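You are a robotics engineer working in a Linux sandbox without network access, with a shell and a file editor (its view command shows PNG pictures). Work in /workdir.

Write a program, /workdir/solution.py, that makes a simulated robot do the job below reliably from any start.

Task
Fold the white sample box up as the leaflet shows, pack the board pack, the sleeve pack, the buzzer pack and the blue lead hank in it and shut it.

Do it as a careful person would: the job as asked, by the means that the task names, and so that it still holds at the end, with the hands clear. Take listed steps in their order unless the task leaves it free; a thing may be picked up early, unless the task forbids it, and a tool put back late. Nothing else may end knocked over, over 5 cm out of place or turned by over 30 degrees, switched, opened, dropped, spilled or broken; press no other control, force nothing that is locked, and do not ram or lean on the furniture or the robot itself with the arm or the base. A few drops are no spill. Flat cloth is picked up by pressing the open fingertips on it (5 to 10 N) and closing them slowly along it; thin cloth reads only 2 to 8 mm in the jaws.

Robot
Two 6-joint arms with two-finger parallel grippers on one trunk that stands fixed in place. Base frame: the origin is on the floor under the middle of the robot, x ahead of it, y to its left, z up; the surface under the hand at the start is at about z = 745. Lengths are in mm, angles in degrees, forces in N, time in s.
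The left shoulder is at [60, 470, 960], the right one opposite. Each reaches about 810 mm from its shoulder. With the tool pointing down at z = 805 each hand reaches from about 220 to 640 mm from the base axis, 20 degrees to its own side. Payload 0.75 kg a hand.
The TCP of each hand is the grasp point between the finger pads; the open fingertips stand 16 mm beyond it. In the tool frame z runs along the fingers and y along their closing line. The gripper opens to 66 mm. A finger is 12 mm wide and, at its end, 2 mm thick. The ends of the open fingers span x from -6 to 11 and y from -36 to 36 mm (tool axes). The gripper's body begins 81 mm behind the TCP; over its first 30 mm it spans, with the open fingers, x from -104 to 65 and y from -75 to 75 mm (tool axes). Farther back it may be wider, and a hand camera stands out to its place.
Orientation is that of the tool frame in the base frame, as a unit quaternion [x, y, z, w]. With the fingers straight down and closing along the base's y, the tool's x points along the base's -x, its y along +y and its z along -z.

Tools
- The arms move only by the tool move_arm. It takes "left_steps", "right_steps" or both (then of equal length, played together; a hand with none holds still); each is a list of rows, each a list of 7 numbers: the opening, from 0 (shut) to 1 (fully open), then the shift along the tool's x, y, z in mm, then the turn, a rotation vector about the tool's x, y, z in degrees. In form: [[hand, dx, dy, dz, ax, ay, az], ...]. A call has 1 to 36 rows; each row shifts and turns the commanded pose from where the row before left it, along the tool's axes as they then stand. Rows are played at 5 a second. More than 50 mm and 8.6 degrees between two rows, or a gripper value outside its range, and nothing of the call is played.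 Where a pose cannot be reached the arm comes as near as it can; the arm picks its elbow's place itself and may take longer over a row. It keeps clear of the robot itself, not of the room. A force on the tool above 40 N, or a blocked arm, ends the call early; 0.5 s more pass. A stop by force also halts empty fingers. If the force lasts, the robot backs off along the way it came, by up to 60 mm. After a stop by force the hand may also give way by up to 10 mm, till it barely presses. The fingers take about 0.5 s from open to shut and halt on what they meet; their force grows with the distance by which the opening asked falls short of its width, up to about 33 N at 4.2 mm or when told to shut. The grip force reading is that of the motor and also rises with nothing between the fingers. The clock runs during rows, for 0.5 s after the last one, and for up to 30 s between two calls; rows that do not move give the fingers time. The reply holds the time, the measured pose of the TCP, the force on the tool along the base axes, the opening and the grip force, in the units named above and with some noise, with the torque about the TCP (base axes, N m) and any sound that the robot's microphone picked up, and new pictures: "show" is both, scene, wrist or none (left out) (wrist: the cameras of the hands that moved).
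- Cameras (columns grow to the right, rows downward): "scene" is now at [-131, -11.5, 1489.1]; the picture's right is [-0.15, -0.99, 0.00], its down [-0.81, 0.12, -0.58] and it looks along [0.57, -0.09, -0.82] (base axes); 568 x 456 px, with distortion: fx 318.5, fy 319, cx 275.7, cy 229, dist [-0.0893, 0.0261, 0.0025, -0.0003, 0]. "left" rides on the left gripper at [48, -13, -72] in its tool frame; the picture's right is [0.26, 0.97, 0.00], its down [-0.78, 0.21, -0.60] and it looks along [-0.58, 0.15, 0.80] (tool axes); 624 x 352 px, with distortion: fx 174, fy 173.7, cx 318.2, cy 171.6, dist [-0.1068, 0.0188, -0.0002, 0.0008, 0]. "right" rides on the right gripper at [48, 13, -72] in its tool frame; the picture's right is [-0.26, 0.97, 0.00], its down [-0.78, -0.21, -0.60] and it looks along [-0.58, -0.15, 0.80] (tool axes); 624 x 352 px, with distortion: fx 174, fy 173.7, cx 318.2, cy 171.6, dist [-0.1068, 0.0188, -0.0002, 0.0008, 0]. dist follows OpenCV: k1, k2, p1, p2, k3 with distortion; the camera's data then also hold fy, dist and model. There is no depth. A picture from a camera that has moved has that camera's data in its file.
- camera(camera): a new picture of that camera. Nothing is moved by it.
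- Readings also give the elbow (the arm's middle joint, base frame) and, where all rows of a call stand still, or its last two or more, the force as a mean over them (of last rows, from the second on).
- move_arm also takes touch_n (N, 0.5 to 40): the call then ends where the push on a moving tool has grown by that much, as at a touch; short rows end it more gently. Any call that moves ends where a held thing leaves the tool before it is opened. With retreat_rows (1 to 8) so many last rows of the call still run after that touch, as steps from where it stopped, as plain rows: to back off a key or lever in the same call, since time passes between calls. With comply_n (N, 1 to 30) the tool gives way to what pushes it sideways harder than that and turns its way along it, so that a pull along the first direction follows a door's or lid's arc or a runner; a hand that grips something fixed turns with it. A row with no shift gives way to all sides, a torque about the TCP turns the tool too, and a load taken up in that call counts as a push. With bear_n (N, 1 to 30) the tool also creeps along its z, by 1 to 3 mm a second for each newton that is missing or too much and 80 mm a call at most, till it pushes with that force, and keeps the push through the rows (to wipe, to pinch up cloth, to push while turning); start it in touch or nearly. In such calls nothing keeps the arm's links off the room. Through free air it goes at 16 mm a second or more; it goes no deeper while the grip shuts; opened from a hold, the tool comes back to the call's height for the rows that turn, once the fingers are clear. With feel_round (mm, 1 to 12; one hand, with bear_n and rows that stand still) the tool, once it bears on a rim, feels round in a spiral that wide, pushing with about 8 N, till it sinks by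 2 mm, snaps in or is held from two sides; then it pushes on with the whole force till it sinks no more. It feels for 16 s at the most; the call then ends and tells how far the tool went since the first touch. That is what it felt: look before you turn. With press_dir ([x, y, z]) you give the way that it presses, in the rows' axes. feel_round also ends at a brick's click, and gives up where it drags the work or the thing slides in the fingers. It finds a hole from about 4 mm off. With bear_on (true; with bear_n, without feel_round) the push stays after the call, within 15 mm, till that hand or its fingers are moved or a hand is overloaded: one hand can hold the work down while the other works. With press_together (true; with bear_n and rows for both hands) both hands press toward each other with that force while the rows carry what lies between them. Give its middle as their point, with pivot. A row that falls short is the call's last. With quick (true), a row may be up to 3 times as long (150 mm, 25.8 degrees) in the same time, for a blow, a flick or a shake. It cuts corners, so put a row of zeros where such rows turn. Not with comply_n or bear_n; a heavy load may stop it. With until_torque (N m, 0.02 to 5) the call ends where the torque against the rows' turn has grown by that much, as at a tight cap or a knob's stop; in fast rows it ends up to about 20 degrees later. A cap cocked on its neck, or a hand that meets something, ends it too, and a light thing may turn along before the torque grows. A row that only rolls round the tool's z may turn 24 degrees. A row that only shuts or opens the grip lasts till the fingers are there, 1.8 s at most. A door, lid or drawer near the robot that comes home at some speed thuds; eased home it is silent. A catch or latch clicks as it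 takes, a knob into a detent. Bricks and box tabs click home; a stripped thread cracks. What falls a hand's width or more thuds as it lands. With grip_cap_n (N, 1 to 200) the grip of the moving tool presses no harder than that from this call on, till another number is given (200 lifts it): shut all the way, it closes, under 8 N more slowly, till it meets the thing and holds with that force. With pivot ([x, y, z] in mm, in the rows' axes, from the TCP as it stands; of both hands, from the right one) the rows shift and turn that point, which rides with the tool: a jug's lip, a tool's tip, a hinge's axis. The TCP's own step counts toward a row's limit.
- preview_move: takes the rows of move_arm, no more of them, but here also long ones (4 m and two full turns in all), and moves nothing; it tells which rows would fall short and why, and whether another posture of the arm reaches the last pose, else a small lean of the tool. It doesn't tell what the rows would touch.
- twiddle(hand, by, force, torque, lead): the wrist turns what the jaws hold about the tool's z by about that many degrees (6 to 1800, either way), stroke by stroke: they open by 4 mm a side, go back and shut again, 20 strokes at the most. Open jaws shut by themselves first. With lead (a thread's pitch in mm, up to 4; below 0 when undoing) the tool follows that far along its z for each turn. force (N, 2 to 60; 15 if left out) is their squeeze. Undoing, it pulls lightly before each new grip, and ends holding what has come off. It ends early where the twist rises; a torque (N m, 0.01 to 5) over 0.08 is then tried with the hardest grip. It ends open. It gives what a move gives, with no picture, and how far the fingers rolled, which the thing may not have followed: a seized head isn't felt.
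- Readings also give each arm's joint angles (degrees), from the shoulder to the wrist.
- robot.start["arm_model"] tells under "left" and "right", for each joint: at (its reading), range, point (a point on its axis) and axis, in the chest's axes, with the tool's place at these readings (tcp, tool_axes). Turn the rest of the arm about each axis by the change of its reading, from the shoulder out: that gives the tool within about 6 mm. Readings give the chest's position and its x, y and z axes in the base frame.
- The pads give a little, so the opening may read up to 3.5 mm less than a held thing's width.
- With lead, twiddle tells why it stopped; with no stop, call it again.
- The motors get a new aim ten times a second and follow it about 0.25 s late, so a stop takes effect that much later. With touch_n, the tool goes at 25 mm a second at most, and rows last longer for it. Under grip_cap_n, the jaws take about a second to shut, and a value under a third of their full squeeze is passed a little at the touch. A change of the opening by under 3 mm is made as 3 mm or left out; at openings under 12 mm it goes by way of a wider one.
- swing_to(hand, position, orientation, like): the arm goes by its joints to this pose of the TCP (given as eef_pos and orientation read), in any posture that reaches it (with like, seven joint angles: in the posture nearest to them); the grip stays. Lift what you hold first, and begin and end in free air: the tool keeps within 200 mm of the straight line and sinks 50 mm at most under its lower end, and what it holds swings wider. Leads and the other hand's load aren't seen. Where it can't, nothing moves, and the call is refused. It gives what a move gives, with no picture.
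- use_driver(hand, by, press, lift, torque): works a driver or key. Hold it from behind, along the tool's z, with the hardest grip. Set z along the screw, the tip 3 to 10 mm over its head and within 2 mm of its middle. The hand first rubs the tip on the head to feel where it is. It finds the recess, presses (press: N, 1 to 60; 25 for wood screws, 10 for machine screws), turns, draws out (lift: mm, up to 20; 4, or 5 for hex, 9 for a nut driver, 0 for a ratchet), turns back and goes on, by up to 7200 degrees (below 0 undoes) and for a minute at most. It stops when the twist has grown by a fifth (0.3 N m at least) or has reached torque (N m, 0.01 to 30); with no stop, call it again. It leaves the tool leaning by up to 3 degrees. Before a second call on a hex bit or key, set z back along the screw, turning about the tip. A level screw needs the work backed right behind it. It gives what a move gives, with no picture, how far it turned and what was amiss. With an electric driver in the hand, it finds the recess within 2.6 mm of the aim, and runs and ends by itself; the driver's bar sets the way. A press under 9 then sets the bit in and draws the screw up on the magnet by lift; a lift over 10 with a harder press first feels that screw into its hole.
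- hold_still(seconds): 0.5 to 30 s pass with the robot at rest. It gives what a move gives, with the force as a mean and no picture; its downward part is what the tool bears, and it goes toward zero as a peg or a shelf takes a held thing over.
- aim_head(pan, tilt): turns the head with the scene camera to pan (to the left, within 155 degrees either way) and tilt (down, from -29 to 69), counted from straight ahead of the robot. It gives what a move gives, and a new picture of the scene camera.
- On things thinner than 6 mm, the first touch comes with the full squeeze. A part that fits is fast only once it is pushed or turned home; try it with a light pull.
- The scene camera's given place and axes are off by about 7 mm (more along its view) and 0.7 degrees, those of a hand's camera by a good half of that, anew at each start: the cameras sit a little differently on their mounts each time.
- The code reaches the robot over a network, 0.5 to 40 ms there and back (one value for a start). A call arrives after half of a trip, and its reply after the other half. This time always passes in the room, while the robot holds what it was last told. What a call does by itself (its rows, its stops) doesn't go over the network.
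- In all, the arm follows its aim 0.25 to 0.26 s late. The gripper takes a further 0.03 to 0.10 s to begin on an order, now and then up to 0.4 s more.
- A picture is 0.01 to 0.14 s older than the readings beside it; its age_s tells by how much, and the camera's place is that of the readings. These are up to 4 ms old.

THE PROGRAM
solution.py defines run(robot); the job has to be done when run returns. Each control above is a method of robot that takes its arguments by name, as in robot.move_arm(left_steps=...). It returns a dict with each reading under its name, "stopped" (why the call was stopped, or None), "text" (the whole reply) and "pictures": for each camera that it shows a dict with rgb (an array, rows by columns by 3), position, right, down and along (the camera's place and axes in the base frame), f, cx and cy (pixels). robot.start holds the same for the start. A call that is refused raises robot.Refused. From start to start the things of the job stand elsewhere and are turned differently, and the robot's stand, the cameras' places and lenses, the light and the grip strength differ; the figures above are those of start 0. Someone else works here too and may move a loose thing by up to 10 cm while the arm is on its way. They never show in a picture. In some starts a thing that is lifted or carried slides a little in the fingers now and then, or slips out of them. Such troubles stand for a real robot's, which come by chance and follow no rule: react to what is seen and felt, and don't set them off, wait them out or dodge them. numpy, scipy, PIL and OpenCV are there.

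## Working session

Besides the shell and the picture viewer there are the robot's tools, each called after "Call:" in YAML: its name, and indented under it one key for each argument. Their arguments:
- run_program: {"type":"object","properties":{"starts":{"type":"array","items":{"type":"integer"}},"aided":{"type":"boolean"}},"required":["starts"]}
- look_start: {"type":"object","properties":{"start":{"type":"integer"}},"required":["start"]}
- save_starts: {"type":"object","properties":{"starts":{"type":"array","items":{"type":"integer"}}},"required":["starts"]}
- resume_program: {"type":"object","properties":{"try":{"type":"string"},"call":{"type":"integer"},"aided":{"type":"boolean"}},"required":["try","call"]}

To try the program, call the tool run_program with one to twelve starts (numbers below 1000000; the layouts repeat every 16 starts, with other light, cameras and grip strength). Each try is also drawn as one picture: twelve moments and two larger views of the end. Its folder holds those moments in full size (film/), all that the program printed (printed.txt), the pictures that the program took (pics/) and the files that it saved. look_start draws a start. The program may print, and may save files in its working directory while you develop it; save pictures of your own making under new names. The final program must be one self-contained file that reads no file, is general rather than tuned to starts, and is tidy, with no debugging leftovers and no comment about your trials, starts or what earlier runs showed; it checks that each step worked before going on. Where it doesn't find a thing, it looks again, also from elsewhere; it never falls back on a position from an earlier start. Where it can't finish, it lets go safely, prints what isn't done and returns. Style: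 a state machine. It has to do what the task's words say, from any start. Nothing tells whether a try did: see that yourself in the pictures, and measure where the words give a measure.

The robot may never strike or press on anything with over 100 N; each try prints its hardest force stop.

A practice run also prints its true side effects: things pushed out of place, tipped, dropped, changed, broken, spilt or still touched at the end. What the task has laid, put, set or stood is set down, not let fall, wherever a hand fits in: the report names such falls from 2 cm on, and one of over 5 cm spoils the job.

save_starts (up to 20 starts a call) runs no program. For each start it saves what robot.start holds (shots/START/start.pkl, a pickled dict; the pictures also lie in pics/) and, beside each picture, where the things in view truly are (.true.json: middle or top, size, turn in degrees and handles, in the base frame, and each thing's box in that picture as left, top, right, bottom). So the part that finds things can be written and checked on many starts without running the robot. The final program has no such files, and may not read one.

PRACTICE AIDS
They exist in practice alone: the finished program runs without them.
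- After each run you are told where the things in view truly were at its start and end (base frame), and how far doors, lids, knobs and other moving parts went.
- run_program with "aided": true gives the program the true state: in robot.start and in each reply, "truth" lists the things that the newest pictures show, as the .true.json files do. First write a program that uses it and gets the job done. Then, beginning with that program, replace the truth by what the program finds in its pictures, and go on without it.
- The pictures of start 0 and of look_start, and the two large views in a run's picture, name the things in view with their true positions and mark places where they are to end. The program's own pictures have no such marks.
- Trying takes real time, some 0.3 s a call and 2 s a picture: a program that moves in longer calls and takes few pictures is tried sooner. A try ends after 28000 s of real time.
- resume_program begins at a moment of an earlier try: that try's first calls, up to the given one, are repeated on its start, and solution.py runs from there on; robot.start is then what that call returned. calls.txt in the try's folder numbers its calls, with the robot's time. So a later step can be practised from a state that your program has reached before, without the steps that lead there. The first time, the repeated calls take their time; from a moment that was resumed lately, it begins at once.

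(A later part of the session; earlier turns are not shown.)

Call:
resume_program:
  try: "028_start9"
  call: 40
  aided: true

```text
start 9: the program ran to its end; ended at 297 s after 41 calls; force stops 0; side effects: none; picture: runs/030_start9/film.png
truly, at the start (base frame, mm): white sample box middle [397.0, 111.0, 746.0], turned 10.0 degrees; board pack middle [413.0, -224.0, 755.0], turned -66.0 degrees; white sample box inside top [397.0, 112.0, 748.0], turned 10.0 degrees; sleeve pack middle [294.0, -170.0, 754.0], turned -55.0 degrees; buzzer pack middle [607.0, -235.0, 754.0], turned 80.0 degrees; blue lead hank middle [438.0, -137.0, 755.0], turned 149.0 degrees; white sample box left side middle [287.0, 90.0, 746.0], turned to -0.0 degrees (shut 90.0, open 0.0); white sample box left front ear middle [306.0, -13.0, 746.0], turned to -0.0 degrees (shut 90.0, open 0.0); white sample box left back ear middle [268.0, 193.0, 746.0], turned to 0.0 degrees (shut 90.0, open 0.0); white sample box front wall middle [416.0, 8.0, 746.0], turned to -0.0 degrees (shut 90.0, open 0.0); white sample box wall top middle [421.0, -21.0, 746.0], turned to -0.0 degrees (shut 90.0, open 0.0); white sample box inner wall middle [426.0, -49.0, 746.0], turned to -0.0 degrees (shut 90.0, open 0.0); white sample box back wall middle [378.0, 214.0, 746.0], turned to -0.0 degrees (shut 90.0, open 0.0); white sample box right side middle [507.0, 131.0, 746.0], turned to -0.0 degrees (shut 90.0, open 0.0); white sample box left lid wing middle [260.0, 296.0, 746.0], turned to 0.0 degrees (shut 90.0, open 0.0); white sample box right front ear middle [526.0, 28.0, 746.0], turned to -0.0 degrees (shut 90.0, open 0.0)
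truly, at the end (base frame, mm): white sample box middle [359.0, 170.0, 747.0], turned 9.0 degrees; board pack middle [413.0, -224.0, 755.0], turned -66.0 degrees; white sample box inside top [358.0, 171.0, 748.0], turned 9.0 degrees; sleeve pack middle [294.0, -170.0, 754.0], turned -55.0 degrees; buzzer pack middle [607.0, -235.0, 754.0], turned 80.0 degrees; blue lead hank middle [438.0, -137.0, 755.0], turned 149.0 degrees; white sample box inner wall middle [385.0, 10.0, 746.0], turned to 0.2 degrees (shut 90.0, open 0.0); white sample box wall top middle [381.0, 38.0, 747.0], turned to -0.2 degrees (shut 90.0, open 0.0); white sample box front wall middle [376.0, 66.0, 747.0], turned to 0.0 degrees (shut 90.0, open 0.0); white sample box left front ear middle [307.0, 82.0, 779.0], turned to 85.3 degrees (shut 90.0, open 0.0); white sample box right front ear middle [433.0, 104.0, 777.0], turned to 87.7 degrees (shut 90.0, open 0.0); white sample box lid middle [325.0, 371.0, 746.0], turned to 0.1 degrees (shut 90.0, open 0.0); white sample box back wall middle [341.0, 273.0, 747.0], turned to -0.1 degrees (shut 90.0, open 0.0); white sample box left back ear middle [281.0, 235.0, 779.0], turned to 85.7 degrees (shut 90.0, open 0.0); white sample box right back ear middle [409.0, 256.0, 777.0], turned to 88.0 degrees (shut 90.0, open 0.0); white sample box left lid wing middle [224.0, 358.0, 747.0], turned to 0.2 degrees (shut 90.0, open 0.0)
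truly, parts that move: white sample box left side turns from 90 (shut) to 0 (open) degrees: -0 at the start, -0 to 89.9 on the way, 74.1 at the end; white sample box left front ear turns from 90 (shut) to 0 (open) degrees: -0 at the start, -0 to 143.2 on the way, 85.3 at the end; white sample box left back ear turns from 90 (shut) to 0 (open) degrees: 0 at the start, 0 to 143.9 on the way, 85.7 at the end; white sample box front wall turns from 90 (shut) to 0 (open) degrees: -0 at the start, -2.8 to 0.4 on the way, 0 at the end; white sample box wall top turns from 90 (shut) to 0 (open) degrees: -0 at the start, -0.3 to 1.1 on the way, -0.2 at the end; white sample box inner wall turns from 90 (shut) to 0 (open) degrees: -0 at the start, -0 to 2 on the way, 0.2 at the end; white sample box back wall turns from 90 (shut) to 0 (open) degrees: -0 at the start, -1.1 to 0.1 on the way, -0.1 at the end; white sample box right side turns from 90 (shut) to 0 (open) degrees: -0 at the start, -0 to 131.3 on the way, 78.4 at the end
44] failed l at [77.2 11.5 17. ] lag [-1.4  0.8  0.4] F [-12.   9.   2.] o 65.9 0.0 | box [386.0, 118.0, 746.0] 12.0 0 ls=73.2 rs=6.2 rfe=0.4 rbe=0.4
[46] squeeze l at [74.1 11.8  1.5] lag [ 0.9 -1.8  1.5] F [16. -8. 16.] o 58.1 10.1 | box [384.0, 120.0, 746.0] 12.0 0 ls=73.2 fw=0.4 rs=6.3 rfe=0.4
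[47] one l at [68.7 15.8  1.7] lag [ 5.4 -4.   2. ] F [11. -6.  9.] o 51.7 4.9 | box [374.0, 121.0, 746.0] 12.0 0 ls=73.0 rs=30.8 rfe=0.4
d 0.2000000000000064
[48] squeeze l at [57.3 17.3  1.6] lag [ 1.9 -1.6  1.4] F [14. -7. 14.] o 62.2 6.8 | box [369.0, 121.0, 746.0] 12.0 0 ls=73.0 rs=10.8 rfe=0.4
[49] two l at [52.9 17.4  0.7] lag [ 2.6 -0.   3.8] F [ 9.  1. 17.] o 50.1 5.1 | box [363.0, 122.0, 746.0] 12.0 0 ls=72.9 rs=71.1 rfe=0.4
d -1.9999999999999947
[50] back l at [40.5 18.6  1.7] lag [ 2.3 -1.2  1.3] F [-0.  0. 11.] o 65.9 0.0 | box [360.0, 122.0, 746.0] 12.0 0 ls=72.9 rs=32.6
[51] close l at [54.4 19.4  2. ] lag [-3.5 -2.   1. ] F [15. -9. 10.] o 3.2 5.3 | box [353.0, 123.0, 746.0] 12.0 0 ls=72.7 rs=83.6
[52] over l at [50.9 19.4  2. ] lag [3.4 0.  2.5] F [-1. -1. 10.] o 2.2 27.3 | box [353.0, 124.0, 746.0] 12.0 0 ls=72.7 rs=130.2
[53] held l at [50.9 19.4  2. ] lag [3.4 0.  2.5] F [-2.  1. 11.] o 2.2 26.5 | box [353.0, 123.0, 746.0] 12.0 0 ls=72.6 rs=131.3
[54] free l at [48.8 19.9 67.2] lag [ 1.5 -0.5  0.8] F [ 13. -10.  -5.] o 30.0 0.1 | box [353.0, 126.0, 746.0] 11.0 0 ls=72.6 rs=78.0
== checkpoint sides: call 56 t=179.0
[60] slid r at [ -10.4 -140.8    5.2] lag [ 5.6  1.5 -0.2] F [-5. -6. 18.] o 60.3 1.2 | box [359.0, 169.0, 747.0] 9.0 0 ls=72.5 rs=77.4
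[64] rbe held l at [62.3 39.7 27.9] lag [0.8 0.1 0.1] F [-6.  3.  2.] o 2.0 26.9 | box [360.0, 169.0, 748.0] 9.0 1 ls=72.5 fw=-0.6 top=0.4 in=0.7 bw=-0.9 rs=89.7 rbe=147.7
[68] lbe held l at [-67.3  49.2  28.7] lag [-1.8 -0.2 -0.7] F [-2.  3.  8.] o 2.0 27.0 | box [360.0, 169.0, 746.0] 9.0 0 ls=89.5 lbe=143.9 rs?=78.2 rbe=88.1
[72] rfe held l at [ 62.3 -39.6  26.6] lag [ 0.8 -0.1  1.4] F [ 2. -3. -5.] o 2.0 26.9 | box [359.0, 170.0, 750.0] 9.0 0 ls=73.9 lbe=85.7 fw=-2.8 top=1.1 in=2.0 bw=-1.1 rs=89.3 rfe=147.0 rbe=88.1
[76] lfe held l at [-70.2 -52.   28.3] lag [ 1.1  3.  -0.3] F [ 4. -8. -5.] o 2.2 27.0 | box [359.0, 170.0, 747.0] 10.0 0 ls=86.6 lfe=143.2 lbe=85.7 fw=-1.5 in=0.9 rs=78.4 rfe=87.7 rbe=88.0
[80]  l at [ -0.2 189.9 149.4] lag [0.4 0.1 0.6] F [0. 0. 0.] o 19.9 None | box [359.0, 170.0, 747.0] 9.0 0 ls?=74.1 lfe=85.3 lbe=85.7 rs?=78.4 rfe=87.7 rbe=88.0
== checkpoint ears: call 81 t=297.2
```

```bash
cd /workdir && ls && wc -l src/*.py dev/*.py
```

```text
__pycache__
dev
dry.py
mont.py
pics
runs
shots
show.py
solution.py
src
start0
v
  115 src/a_base.py
  248 src/b_model.py
  163 src/c_motion.py
  128 dev/arm.py
   58 dev/calib.py
    9 dev/cam.py
   20 dev/exp20.py
   26 dev/exp23.py
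    7 dev/exp25.py
   43 dev/fit1.py
   27 dev/fit2.py
   13 dev/fit3.py
  181 dev/h.py
   30 dev/kin.py
   99 dev/ops.py
   15 dev/plot.py
   19 dev/t1.py
   29 dev/t2.py
   37 dev/t3.py
   31 dev/t4.py
   17 dev/t5.py
   25 dev/t6.py
   27 dev/t7.py
   27 dev/t8.py
   30 dev/t9.py
   18 dev/vis.py
 1442 total
```

```bash
cd /workdir && cat src/a_base.py src/b_model.py
```

```text
from collections import namedtuple

import numpy as np
import cv2
from scipy.ndimage import map_coordinates
from scipy.spatial.transform import Rotation

rad, deg, norm = np.radians, np.degrees, np.linalg.norm
TABLE = 745.0


class Trouble(Exception):
    """A step did not come off."""


# ---------------------------------------------------------------- geometry

def V(*a):
    return np.array(a, float)


EX, EY, EZ = np.eye(3)


def unit(v):
    return np.asarray(v, float) / norm(v)


def turn(v):
    """Rotation matrix of a rotation vector."""
    return cv2.Rodrigues(np.asarray(v, float))[0]


def rotvec(R):
    return Rotation.from_matrix(R).as_rotvec()


def ry(a):
    c, s = np.cos(a), np.sin(a)
    return np.array([[c, 0, s], [0, 1, 0], [-s, 0, c]])


def rz(a):
    c, s = np.cos(a), np.sin(a)
    return np.array([[c, -s, 0], [s, c, 0], [0, 0, 1]])


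def wrap(a):
    return (a + np.pi) % (2 * np.pi) - np.pi


def tool(z, x=None, y=None):
    """Tool axes with the fingers along z and the x or y axis as near as may be to the one given."""
    z = unit(z)
    x = unit(np.cross(y, z)) if x is None else unit(x - z * (z @ x))
    return np.c_[x, np.cross(z, x), z]


DOWN = tool(-EZ, x=-EX)

# ---------------------------------------------------------------- arm kinematics

SIDE = {'left': 1, 'right': -1}
UPPER, CRANK, FORE, HAND = np.hypot(300, 60), np.arctan2(60, 300), 300.0, 199.7
LOW = rad([-173, -102, 6, -172, -103, -172])
HIGH = rad([173, 68, 170, 172, 124, 172])


def shoulder(hand):
    return V(60, 470 * SIDE[hand], 960)


def chain(hand, q):
    """TCP, tool axes, and a point and the direction of each joint's axis."""
    s, o = SIDE[hand], shoulder(hand)
    R0 = rz(-s * q[0])
    elbow = o + (R0 @ ry(q[1] + CRANK))[:, 2] * UPPER
    R1 = R0 @ ry(q[1] + q[2])
    wrist = elbow + R1[:, 2] * FORE
    R2 = R1 @ rz(-s * q[3])
    R = R2 @ ry(q[4]) @ rz(-s * q[5])
    points = np.array([o, o, elbow, wrist, wrist, wrist])
    axes = np.array([-s * EZ, R0[:, 1], R0[:, 1], -s * R1[:, 2], R2[:, 1], -s * R[:, 2]])
    return wrist + R[:, 2] * HAND, R, points, axes


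def forward(hand, q):
    return chain(hand, q)[:2]


def inverse(hand, p, R, near):
    """The joint angles nearest to `near` for a pose, or None if it is too far off."""
    s = SIDE[hand]
    w = p - R[:, 2] * HAND - shoulder(hand)
    r = np.hypot(w[0], w[1])
    d = np.hypot(r, w[2])
    if not 50 < d < UPPER + FORE - 0.5:
        return None
    az, slope = np.arctan2(w[1], w[0]), np.arctan2(r, w[2])
    q1 = slope - np.arccos((UPPER ** 2 + d * d - FORE ** 2) / (2 * UPPER * d)) - CRANK
    q2 = slope + np.arccos((FORE ** 2 + d * d - UPPER ** 2) / (2 * FORE * d)) - q1
    M = (rz(az) @ ry(q1 + q2)).T @ R
    q4 = np.arccos(np.clip(M[2, 2], -1, 1))
    q3, q5 = np.arctan2(M[1, 2], M[0, 2]), np.arctan2(M[2, 1], -M[2, 0])
    both = [V(-s * az, q1, q2, wrap(-s * q3 + k * np.pi), (1 - 2 * k) * q4, wrap(-s * q5 + k * np.pi))
            for k in (0, 1)]
    return min(both, key=lambda q: np.abs(q - near).sum())


def read_joints(reply, hand):
    q = rad(np.delete(np.array(reply[hand + '_joint angles'], float), 2))
    R = Rotation.from_quat(reply[hand + '_orientation']).as_matrix()
    finer = inverse(hand, V(*reply[hand + '_eef_pos']), R, q)
    return finer if finer is not None and np.abs(finer - q).max() < rad(0.3) else q


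# ---------------------------------------------------------------- the box

CARD = 3.0


def both_halves(half):
    half = np.array(half, float)
    return np.r_[half, half[::-1] * [-1, 1]]


def make_panels():
    """name: (parent, point of the crease, its axis, outline), on the flat blank.

    The blank's origin is the middle of its floor, its x points to the right side, its y to the lid.
    """
    panels = {
        'floor': (None, None, None, both_halves([(86.5, -79), (86.5, 79)])),
        'front': ('floor', (0, -79), -EX, both_halves([(86.7, -130.2), (86.7, -79)])),
        'top': ('front', (0, -130.2), -EX, both_halves([(84.2, -136.9), (84.2, -130.2)])),
        'inner': ('top', (0, -136.9), -EX, both_halves(
            [(30, -187.5), (31, -190.5), (64, -190.5), (65, -187.5), (81.5, -187.5), (84.2, -136.9)])),
        'back': ('floor', (0, 79), EX, both_halves([(86.7, 79), (86.7, 130.2)])),
        'lid': ('back', (0, 130.2), EX, both_halves([(82, 130.2), (82, 278.2)])),
        'flap': ('lid', (0, 278.2), EX, both_halves([(77, 278.2), (66, 320.4)])),
    }
    side = np.array([(86.5, -75.8), (138, -75.8), (138, 75.8), (86.5, 75.8)])
    wing = np.array([(82, 136.3), (91, 138.3), (99, 143.4), (107, 152), (116, 165.5), (125, 183), (125, 254.8),
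                     (82, 271.5)])
    for s, name in ((1, 'right'), (-1, 'left')):
        panels[name + ' side'] = ('floor', (86.5 * s, 0), -s * EY, (side * [s, 1])[::s])
        for e, end, far in ((1, 'back', 134.3), (-1, 'front', 136.6)):
            ear = np.array([(90, 75.8), (136, 75.8), (136, far - 20.3), (126, far), (90, far)])
            panels[f'{name} {end} ear'] = (name + ' side', (0, 75.8 * e), e * EX, (ear * [s, e])[::s * e])
        panels[name + ' wing'] = ('lid', (82 * s, 0), -s * EY, (wing * [s, 1])[::s])
    return panels


PANELS = make_panels()
CREASES = [name for name in PANELS if name != 'floor']


def outline_points(step=4.0):
    """Points along all panels' outlines: panel number, place, and the way the outline runs there."""
    rows = []
    for k, panel in enumerate(PANELS.values()):
        for a, b in zip(panel[3], np.roll(panel[3], -1, 0)):
            n = max(1, int(norm(b - a) / step))
            rows += [(k, *(a + (b - a) * (i + 0.5) / n), *unit(b - a), norm(b - a)) for i in range(n)]
    rows = np.array(rows)
    zero = np.zeros(len(rows))
    return rows[:, 0].astype(int), np.c_[rows[:, 1:3], zero], np.c_[rows[:, 3:5], zero], rows[:, 5] > 6


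RIM_PANEL, RIM, RIM_WAY, RIM_LONG = outline_points()


def panel_frames(place, angles):
    """For each panel the (R, t) that takes its middle plane from the flat blank into the base frame."""
    R = turn(V(place[4], place[5], 0)) @ rz(place[2])
    frames = {'floor': (R, V(place[0], place[1], TABLE + CARD / 2 + place[3]))}
    for name, angle in zip(CREASES, angles):
        parent, point, axis, _ = PANELS[name]
        R, t = frames[parent]
        Q, c = turn(axis * angle), V(*point, 0)
        frames[name] = (R @ Q, t + R @ (c - Q @ c))
    return frames


# ---------------------------------------------------------------- pictures

class View:
    """A picture, with the camera's pose as the robot reads it."""

    def __init__(self, name, picture, q=None):
        self.name, self.q = name, q
        self.rgb = np.asarray(picture['rgb'])
        self.height, self.width = self.rgb.shape[:2]
        self.place = V(*picture['position'])
        u, _, vt = np.linalg.svd(np.c_[picture['right'], picture['down'], picture['along']])
        self.axes = u @ vt
        self.focal = V(picture['f'], picture.get('fy', picture['f']))
        self.centre = V(picture['cx'], picture['cy'])
        self.dist = V(*picture.get('dist', np.zeros(5)))
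        smooth = cv2.GaussianBlur(self.rgb.astype(np.float32), (0, 0), 0.7)
        flat = smooth.reshape(-1, 3)
        blue = flat[:, 2]
        self.image = smooth / np.maximum(np.median(flat[blue >= np.percentile(blue, 98)], 0), 1)

    def project(self, pose, points):
        c = (points - pose[0]) @ pose[1]
        z = np.maximum(c[..., 2], 0.3 * np.hypot(c[..., 0], c[..., 1]) + 1e-6)
        x, y = c[..., 0] / z, c[..., 1] / z
        k1, k2, p1, p2, k3 = self.dist
        r2 = x * x + y * y
        g = 1 + r2 * (k1 + r2 * (k2 + r2 * k3))
        u = x * g + 2 * p1 * x * y + p2 * (r2 + 2 * x * x)
        v = y * g + p1 * (r2 + 2 * y * y) + 2 * p2 * x * y
        return np.stack([u, v], -1) * self.focal + self.centre

    def holds(self, uv, margin=3):
        return ((uv[..., 0] > margin) & (uv[..., 0] < self.width - 1 - margin)
                & (uv[..., 1] > margin) & (uv[..., 1] < self.height - 1 - margin))

    def colours(self, uv):
        return np.stack([map_coordinates(self.image[..., k], [uv[..., 1], uv[..., 0]], order=1, mode='nearest')
                         for k in range(3)], -1)


def brownness(c):
    return (c[..., 0] - c[..., 2]) / (c[..., 0] + c[..., 2] + 0.03)


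# ---------------------------------------------------------------- what is known of arms, cameras and box

class Belief:
    """A Gaussian over the joints' reading errors, the cameras' mounts, the box's place and its creases.

    It is refined by fitting the box's outline to pictures.
    """

    def __init__(self):
        spreads = {'box': [30, 30, rad(10), 0.3, 1e-4, 1e-4], 'creases': [1e-4] * len(CREASES),
                   'scene mount': [6] * 3 + [rad(0.7)] * 3, 'scene glare': [0.3],
                   'jitter': [0.4] * 3 + [rad(0.1)] * 3}
        for hand in SIDE:
            spreads[hand + ' joints'] = rad([1, 0.6, 0.6, 3, 1.5, 2])
            spreads[hand + ' mount'] = [3.5] * 3 + [rad(0.35)] * 3
            spreads[hand + ' glare'] = [0.3]
        self.at, n = {}, 0
        for key, s in spreads.items():
            self.at[key] = np.arange(n, n + len(s))
            n += len(s)
        self.spreads = spreads
        self.x = np.zeros(n)
        self.cov = np.diag(np.concatenate(list(spreads.values())) ** 2)

    def __getitem__(self, key):
        return self.x[self.at[key]]

    def suppose(self, index, value, spread):
        """Forget some entries and start them anew."""
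        self.x[index] = value
        self.cov[index, :] = self.cov[:, index] = 0
        self.cov[index, index] = np.square(spread)

    def crease(self, name):
        return self.at['creases'][CREASES.index(name)]

    def angle(self, name):
        return deg(self.x[self.crease(name)])

    def frames(self, x=None):
        x = self.x if x is None else x
        return panel_frames(x[self.at['box']], x[self.at['creases']])

    def camera(self, view, x=None):
        """Where a view's camera truly was."""
        x = self.x if x is None else x
        p, R = view.place, view.axes
        if view.q is not None:
            p0, R0 = forward(view.name, view.q)
            p1, R1 = forward(view.name, view.q + x[self.at[view.name + ' joints']])
            p, R = p1 + R1 @ R0.T @ (p - p0), R1 @ R0.T @ R
        m = x[self.at[view.name + ' mount']] + x[self.at['jitter']]
        return p + R @ m[:3], R @ turn(m[3:])

    def rim(self, x, faces, pick=slice(None), along=0.0):
        R, t = map(np.array, zip(*self.frames(x).values()))
        k = RIM_PANEL[pick]
        local = RIM[pick] + RIM_WAY[pick] * along + faces[k, None] * EZ * CARD / 2
        return np.einsum('nij,nj->ni', R[k], local) + t[k]

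    def contour(self, view, x):
        """The outline points that lie on the box's silhouette, their pixels and outward normals."""
        pose = self.camera(view, x)
        faces = V(*[np.sign(R[:, 2] @ (pose[0] - t)) for R, t in self.frames(x).values()])
        points = self.rim(x, faces)
        uv = view.project(pose, points)
        way = view.project(pose, self.rim(x, faces, along=0.5)) - uv
        normal = np.c_[-way[:, 1], way[:, 0]] * faces[RIM_PANEL, None] / (norm(way, axis=1)[:, None] + 1e-9)
        mask = np.zeros((view.height, view.width), np.uint8)
        for k in range(len(PANELS)):
            cv2.fillPoly(mask, [np.round(uv[RIM_PANEL == k].clip(-3000, 3000) * 8).astype(np.int32)], 1, shift=3)
        mask = cv2.morphologyEx(mask, cv2.MORPH_CLOSE, np.ones((5, 5), np.uint8))
        d = points - pose[0]
        keep = RIM_LONG & view.holds(uv) & (d @ pose[1][:, 2] > 0.42 * norm(d, axis=1))
        for out in (2.5, 5):
            probe = np.round(uv + out * normal).astype(int).clip(0, [view.width - 1, view.height - 1])
            keep &= mask[probe[:, 1], probe[:, 0]] == 0
        pick = np.flatnonzero(keep)
        return faces, pick, uv[pick], normal[pick]

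    def slopes(self, view, x, free, faces, pick, normal):
        """How far each contour point moves along its normal with each free entry."""
        def pixels(y):
            return (view.project(self.camera(view, y), self.rim(y, faces, pick)) * normal).sum(1) \
                + y[self.at[view.name + ' glare'][0]]
        base, J = pixels(x), np.zeros((len(pick), len(x)))
        for i in free:
            y = x.copy()
            y[i] += 1e-4
            J[:, i] = (pixels(y) - base) / 1e-4
        return J

    @staticmethod
    def find_edges(view, uv, normal, reach):
        """Along each normal, how far off the step from card to table lies, and whether there is one."""
        s = np.arange(-reach - 3.5, reach + 3.6, 0.5)
        c = view.colours(uv[:, None] + s[None, :, None] * normal[:, None])
        white, brown = c[..., 2] - 0.45 * c[..., 0], brownness(c)
        step = white[:, 5:-9] - white[:, 9:-5]
        inside, outside = slice(0, -14), slice(14, None)
        fits = ((brown[:, outside] > 0.14) & (brown[:, outside] - brown[:, inside] > 0.1)
                & (np.abs(brown[:, inside]) < 0.16) & (c[:, inside, 1] > 0.33))
        score = step * fits / (1 + (s[7:-7] / (reach + 1)) ** 2)
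        i, k = np.arange(len(uv)), score.argmax(1).clip(1, step.shape[1] - 2)
        a, b, d = step[i, k - 1], step[i, k], step[i, k + 1]
        found = (score[i, k] > 0.04) & (b >= a) & (b >= d)
        return s[k + 7] + 0.25 * (a - d) / np.minimum(a - 2 * b + d, -1e-9), found

    def fit(self, view, start=None, reaches=(16, 16, 8, 8, 4, 4, 2.5, 2.5)):
        """The belief after a view: (mean, covariance, contour points that fit, contour points in all)."""
        x = self.x.copy() if start is None else start.copy()
        cov, good, pick = self.cov, 0, []
        keys = ['box', 'creases', 'jitter'] + [k for k in self.at if k.startswith(view.name)]
        free = [i for k in keys for i in self.at[k] if self.cov[i, i] > 1e-7]
        prior = np.linalg.inv(self.cov)
        for reach in reaches:
            faces, pick, uv, normal = self.contour(view, x)
            if len(pick) < 5:
                break
            off, found = self.find_edges(view, uv, normal, reach)
            off = off - x[self.at[view.name + ' glare'][0]]
            J = self.slopes(view, x, free, faces, pick, normal)
            scale, dx = max(0.5, reach / 5), np.zeros(len(x))
            for _ in range(5):
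                w = found / (1 + ((off - J @ dx) / scale) ** 2) ** (2 if reach < 5 else 1) / (2 * scale) ** 2
                cov = np.linalg.inv(prior + J.T @ (J * w[:, None]))
                dx = cov @ (J.T @ (w * off) + prior @ (self.x - x))
            x = x + dx
            good = int((found & (np.abs(off - J @ dx) < 1)).sum())
        return x, cov, good, len(pick)

    def adopt(self, fit):
        self.x, self.cov = fit[0].copy(), (fit[1] + fit[1].T) / 2
        self.suppose(self.at['jitter'], 0, self.spreads['jitter'])
```

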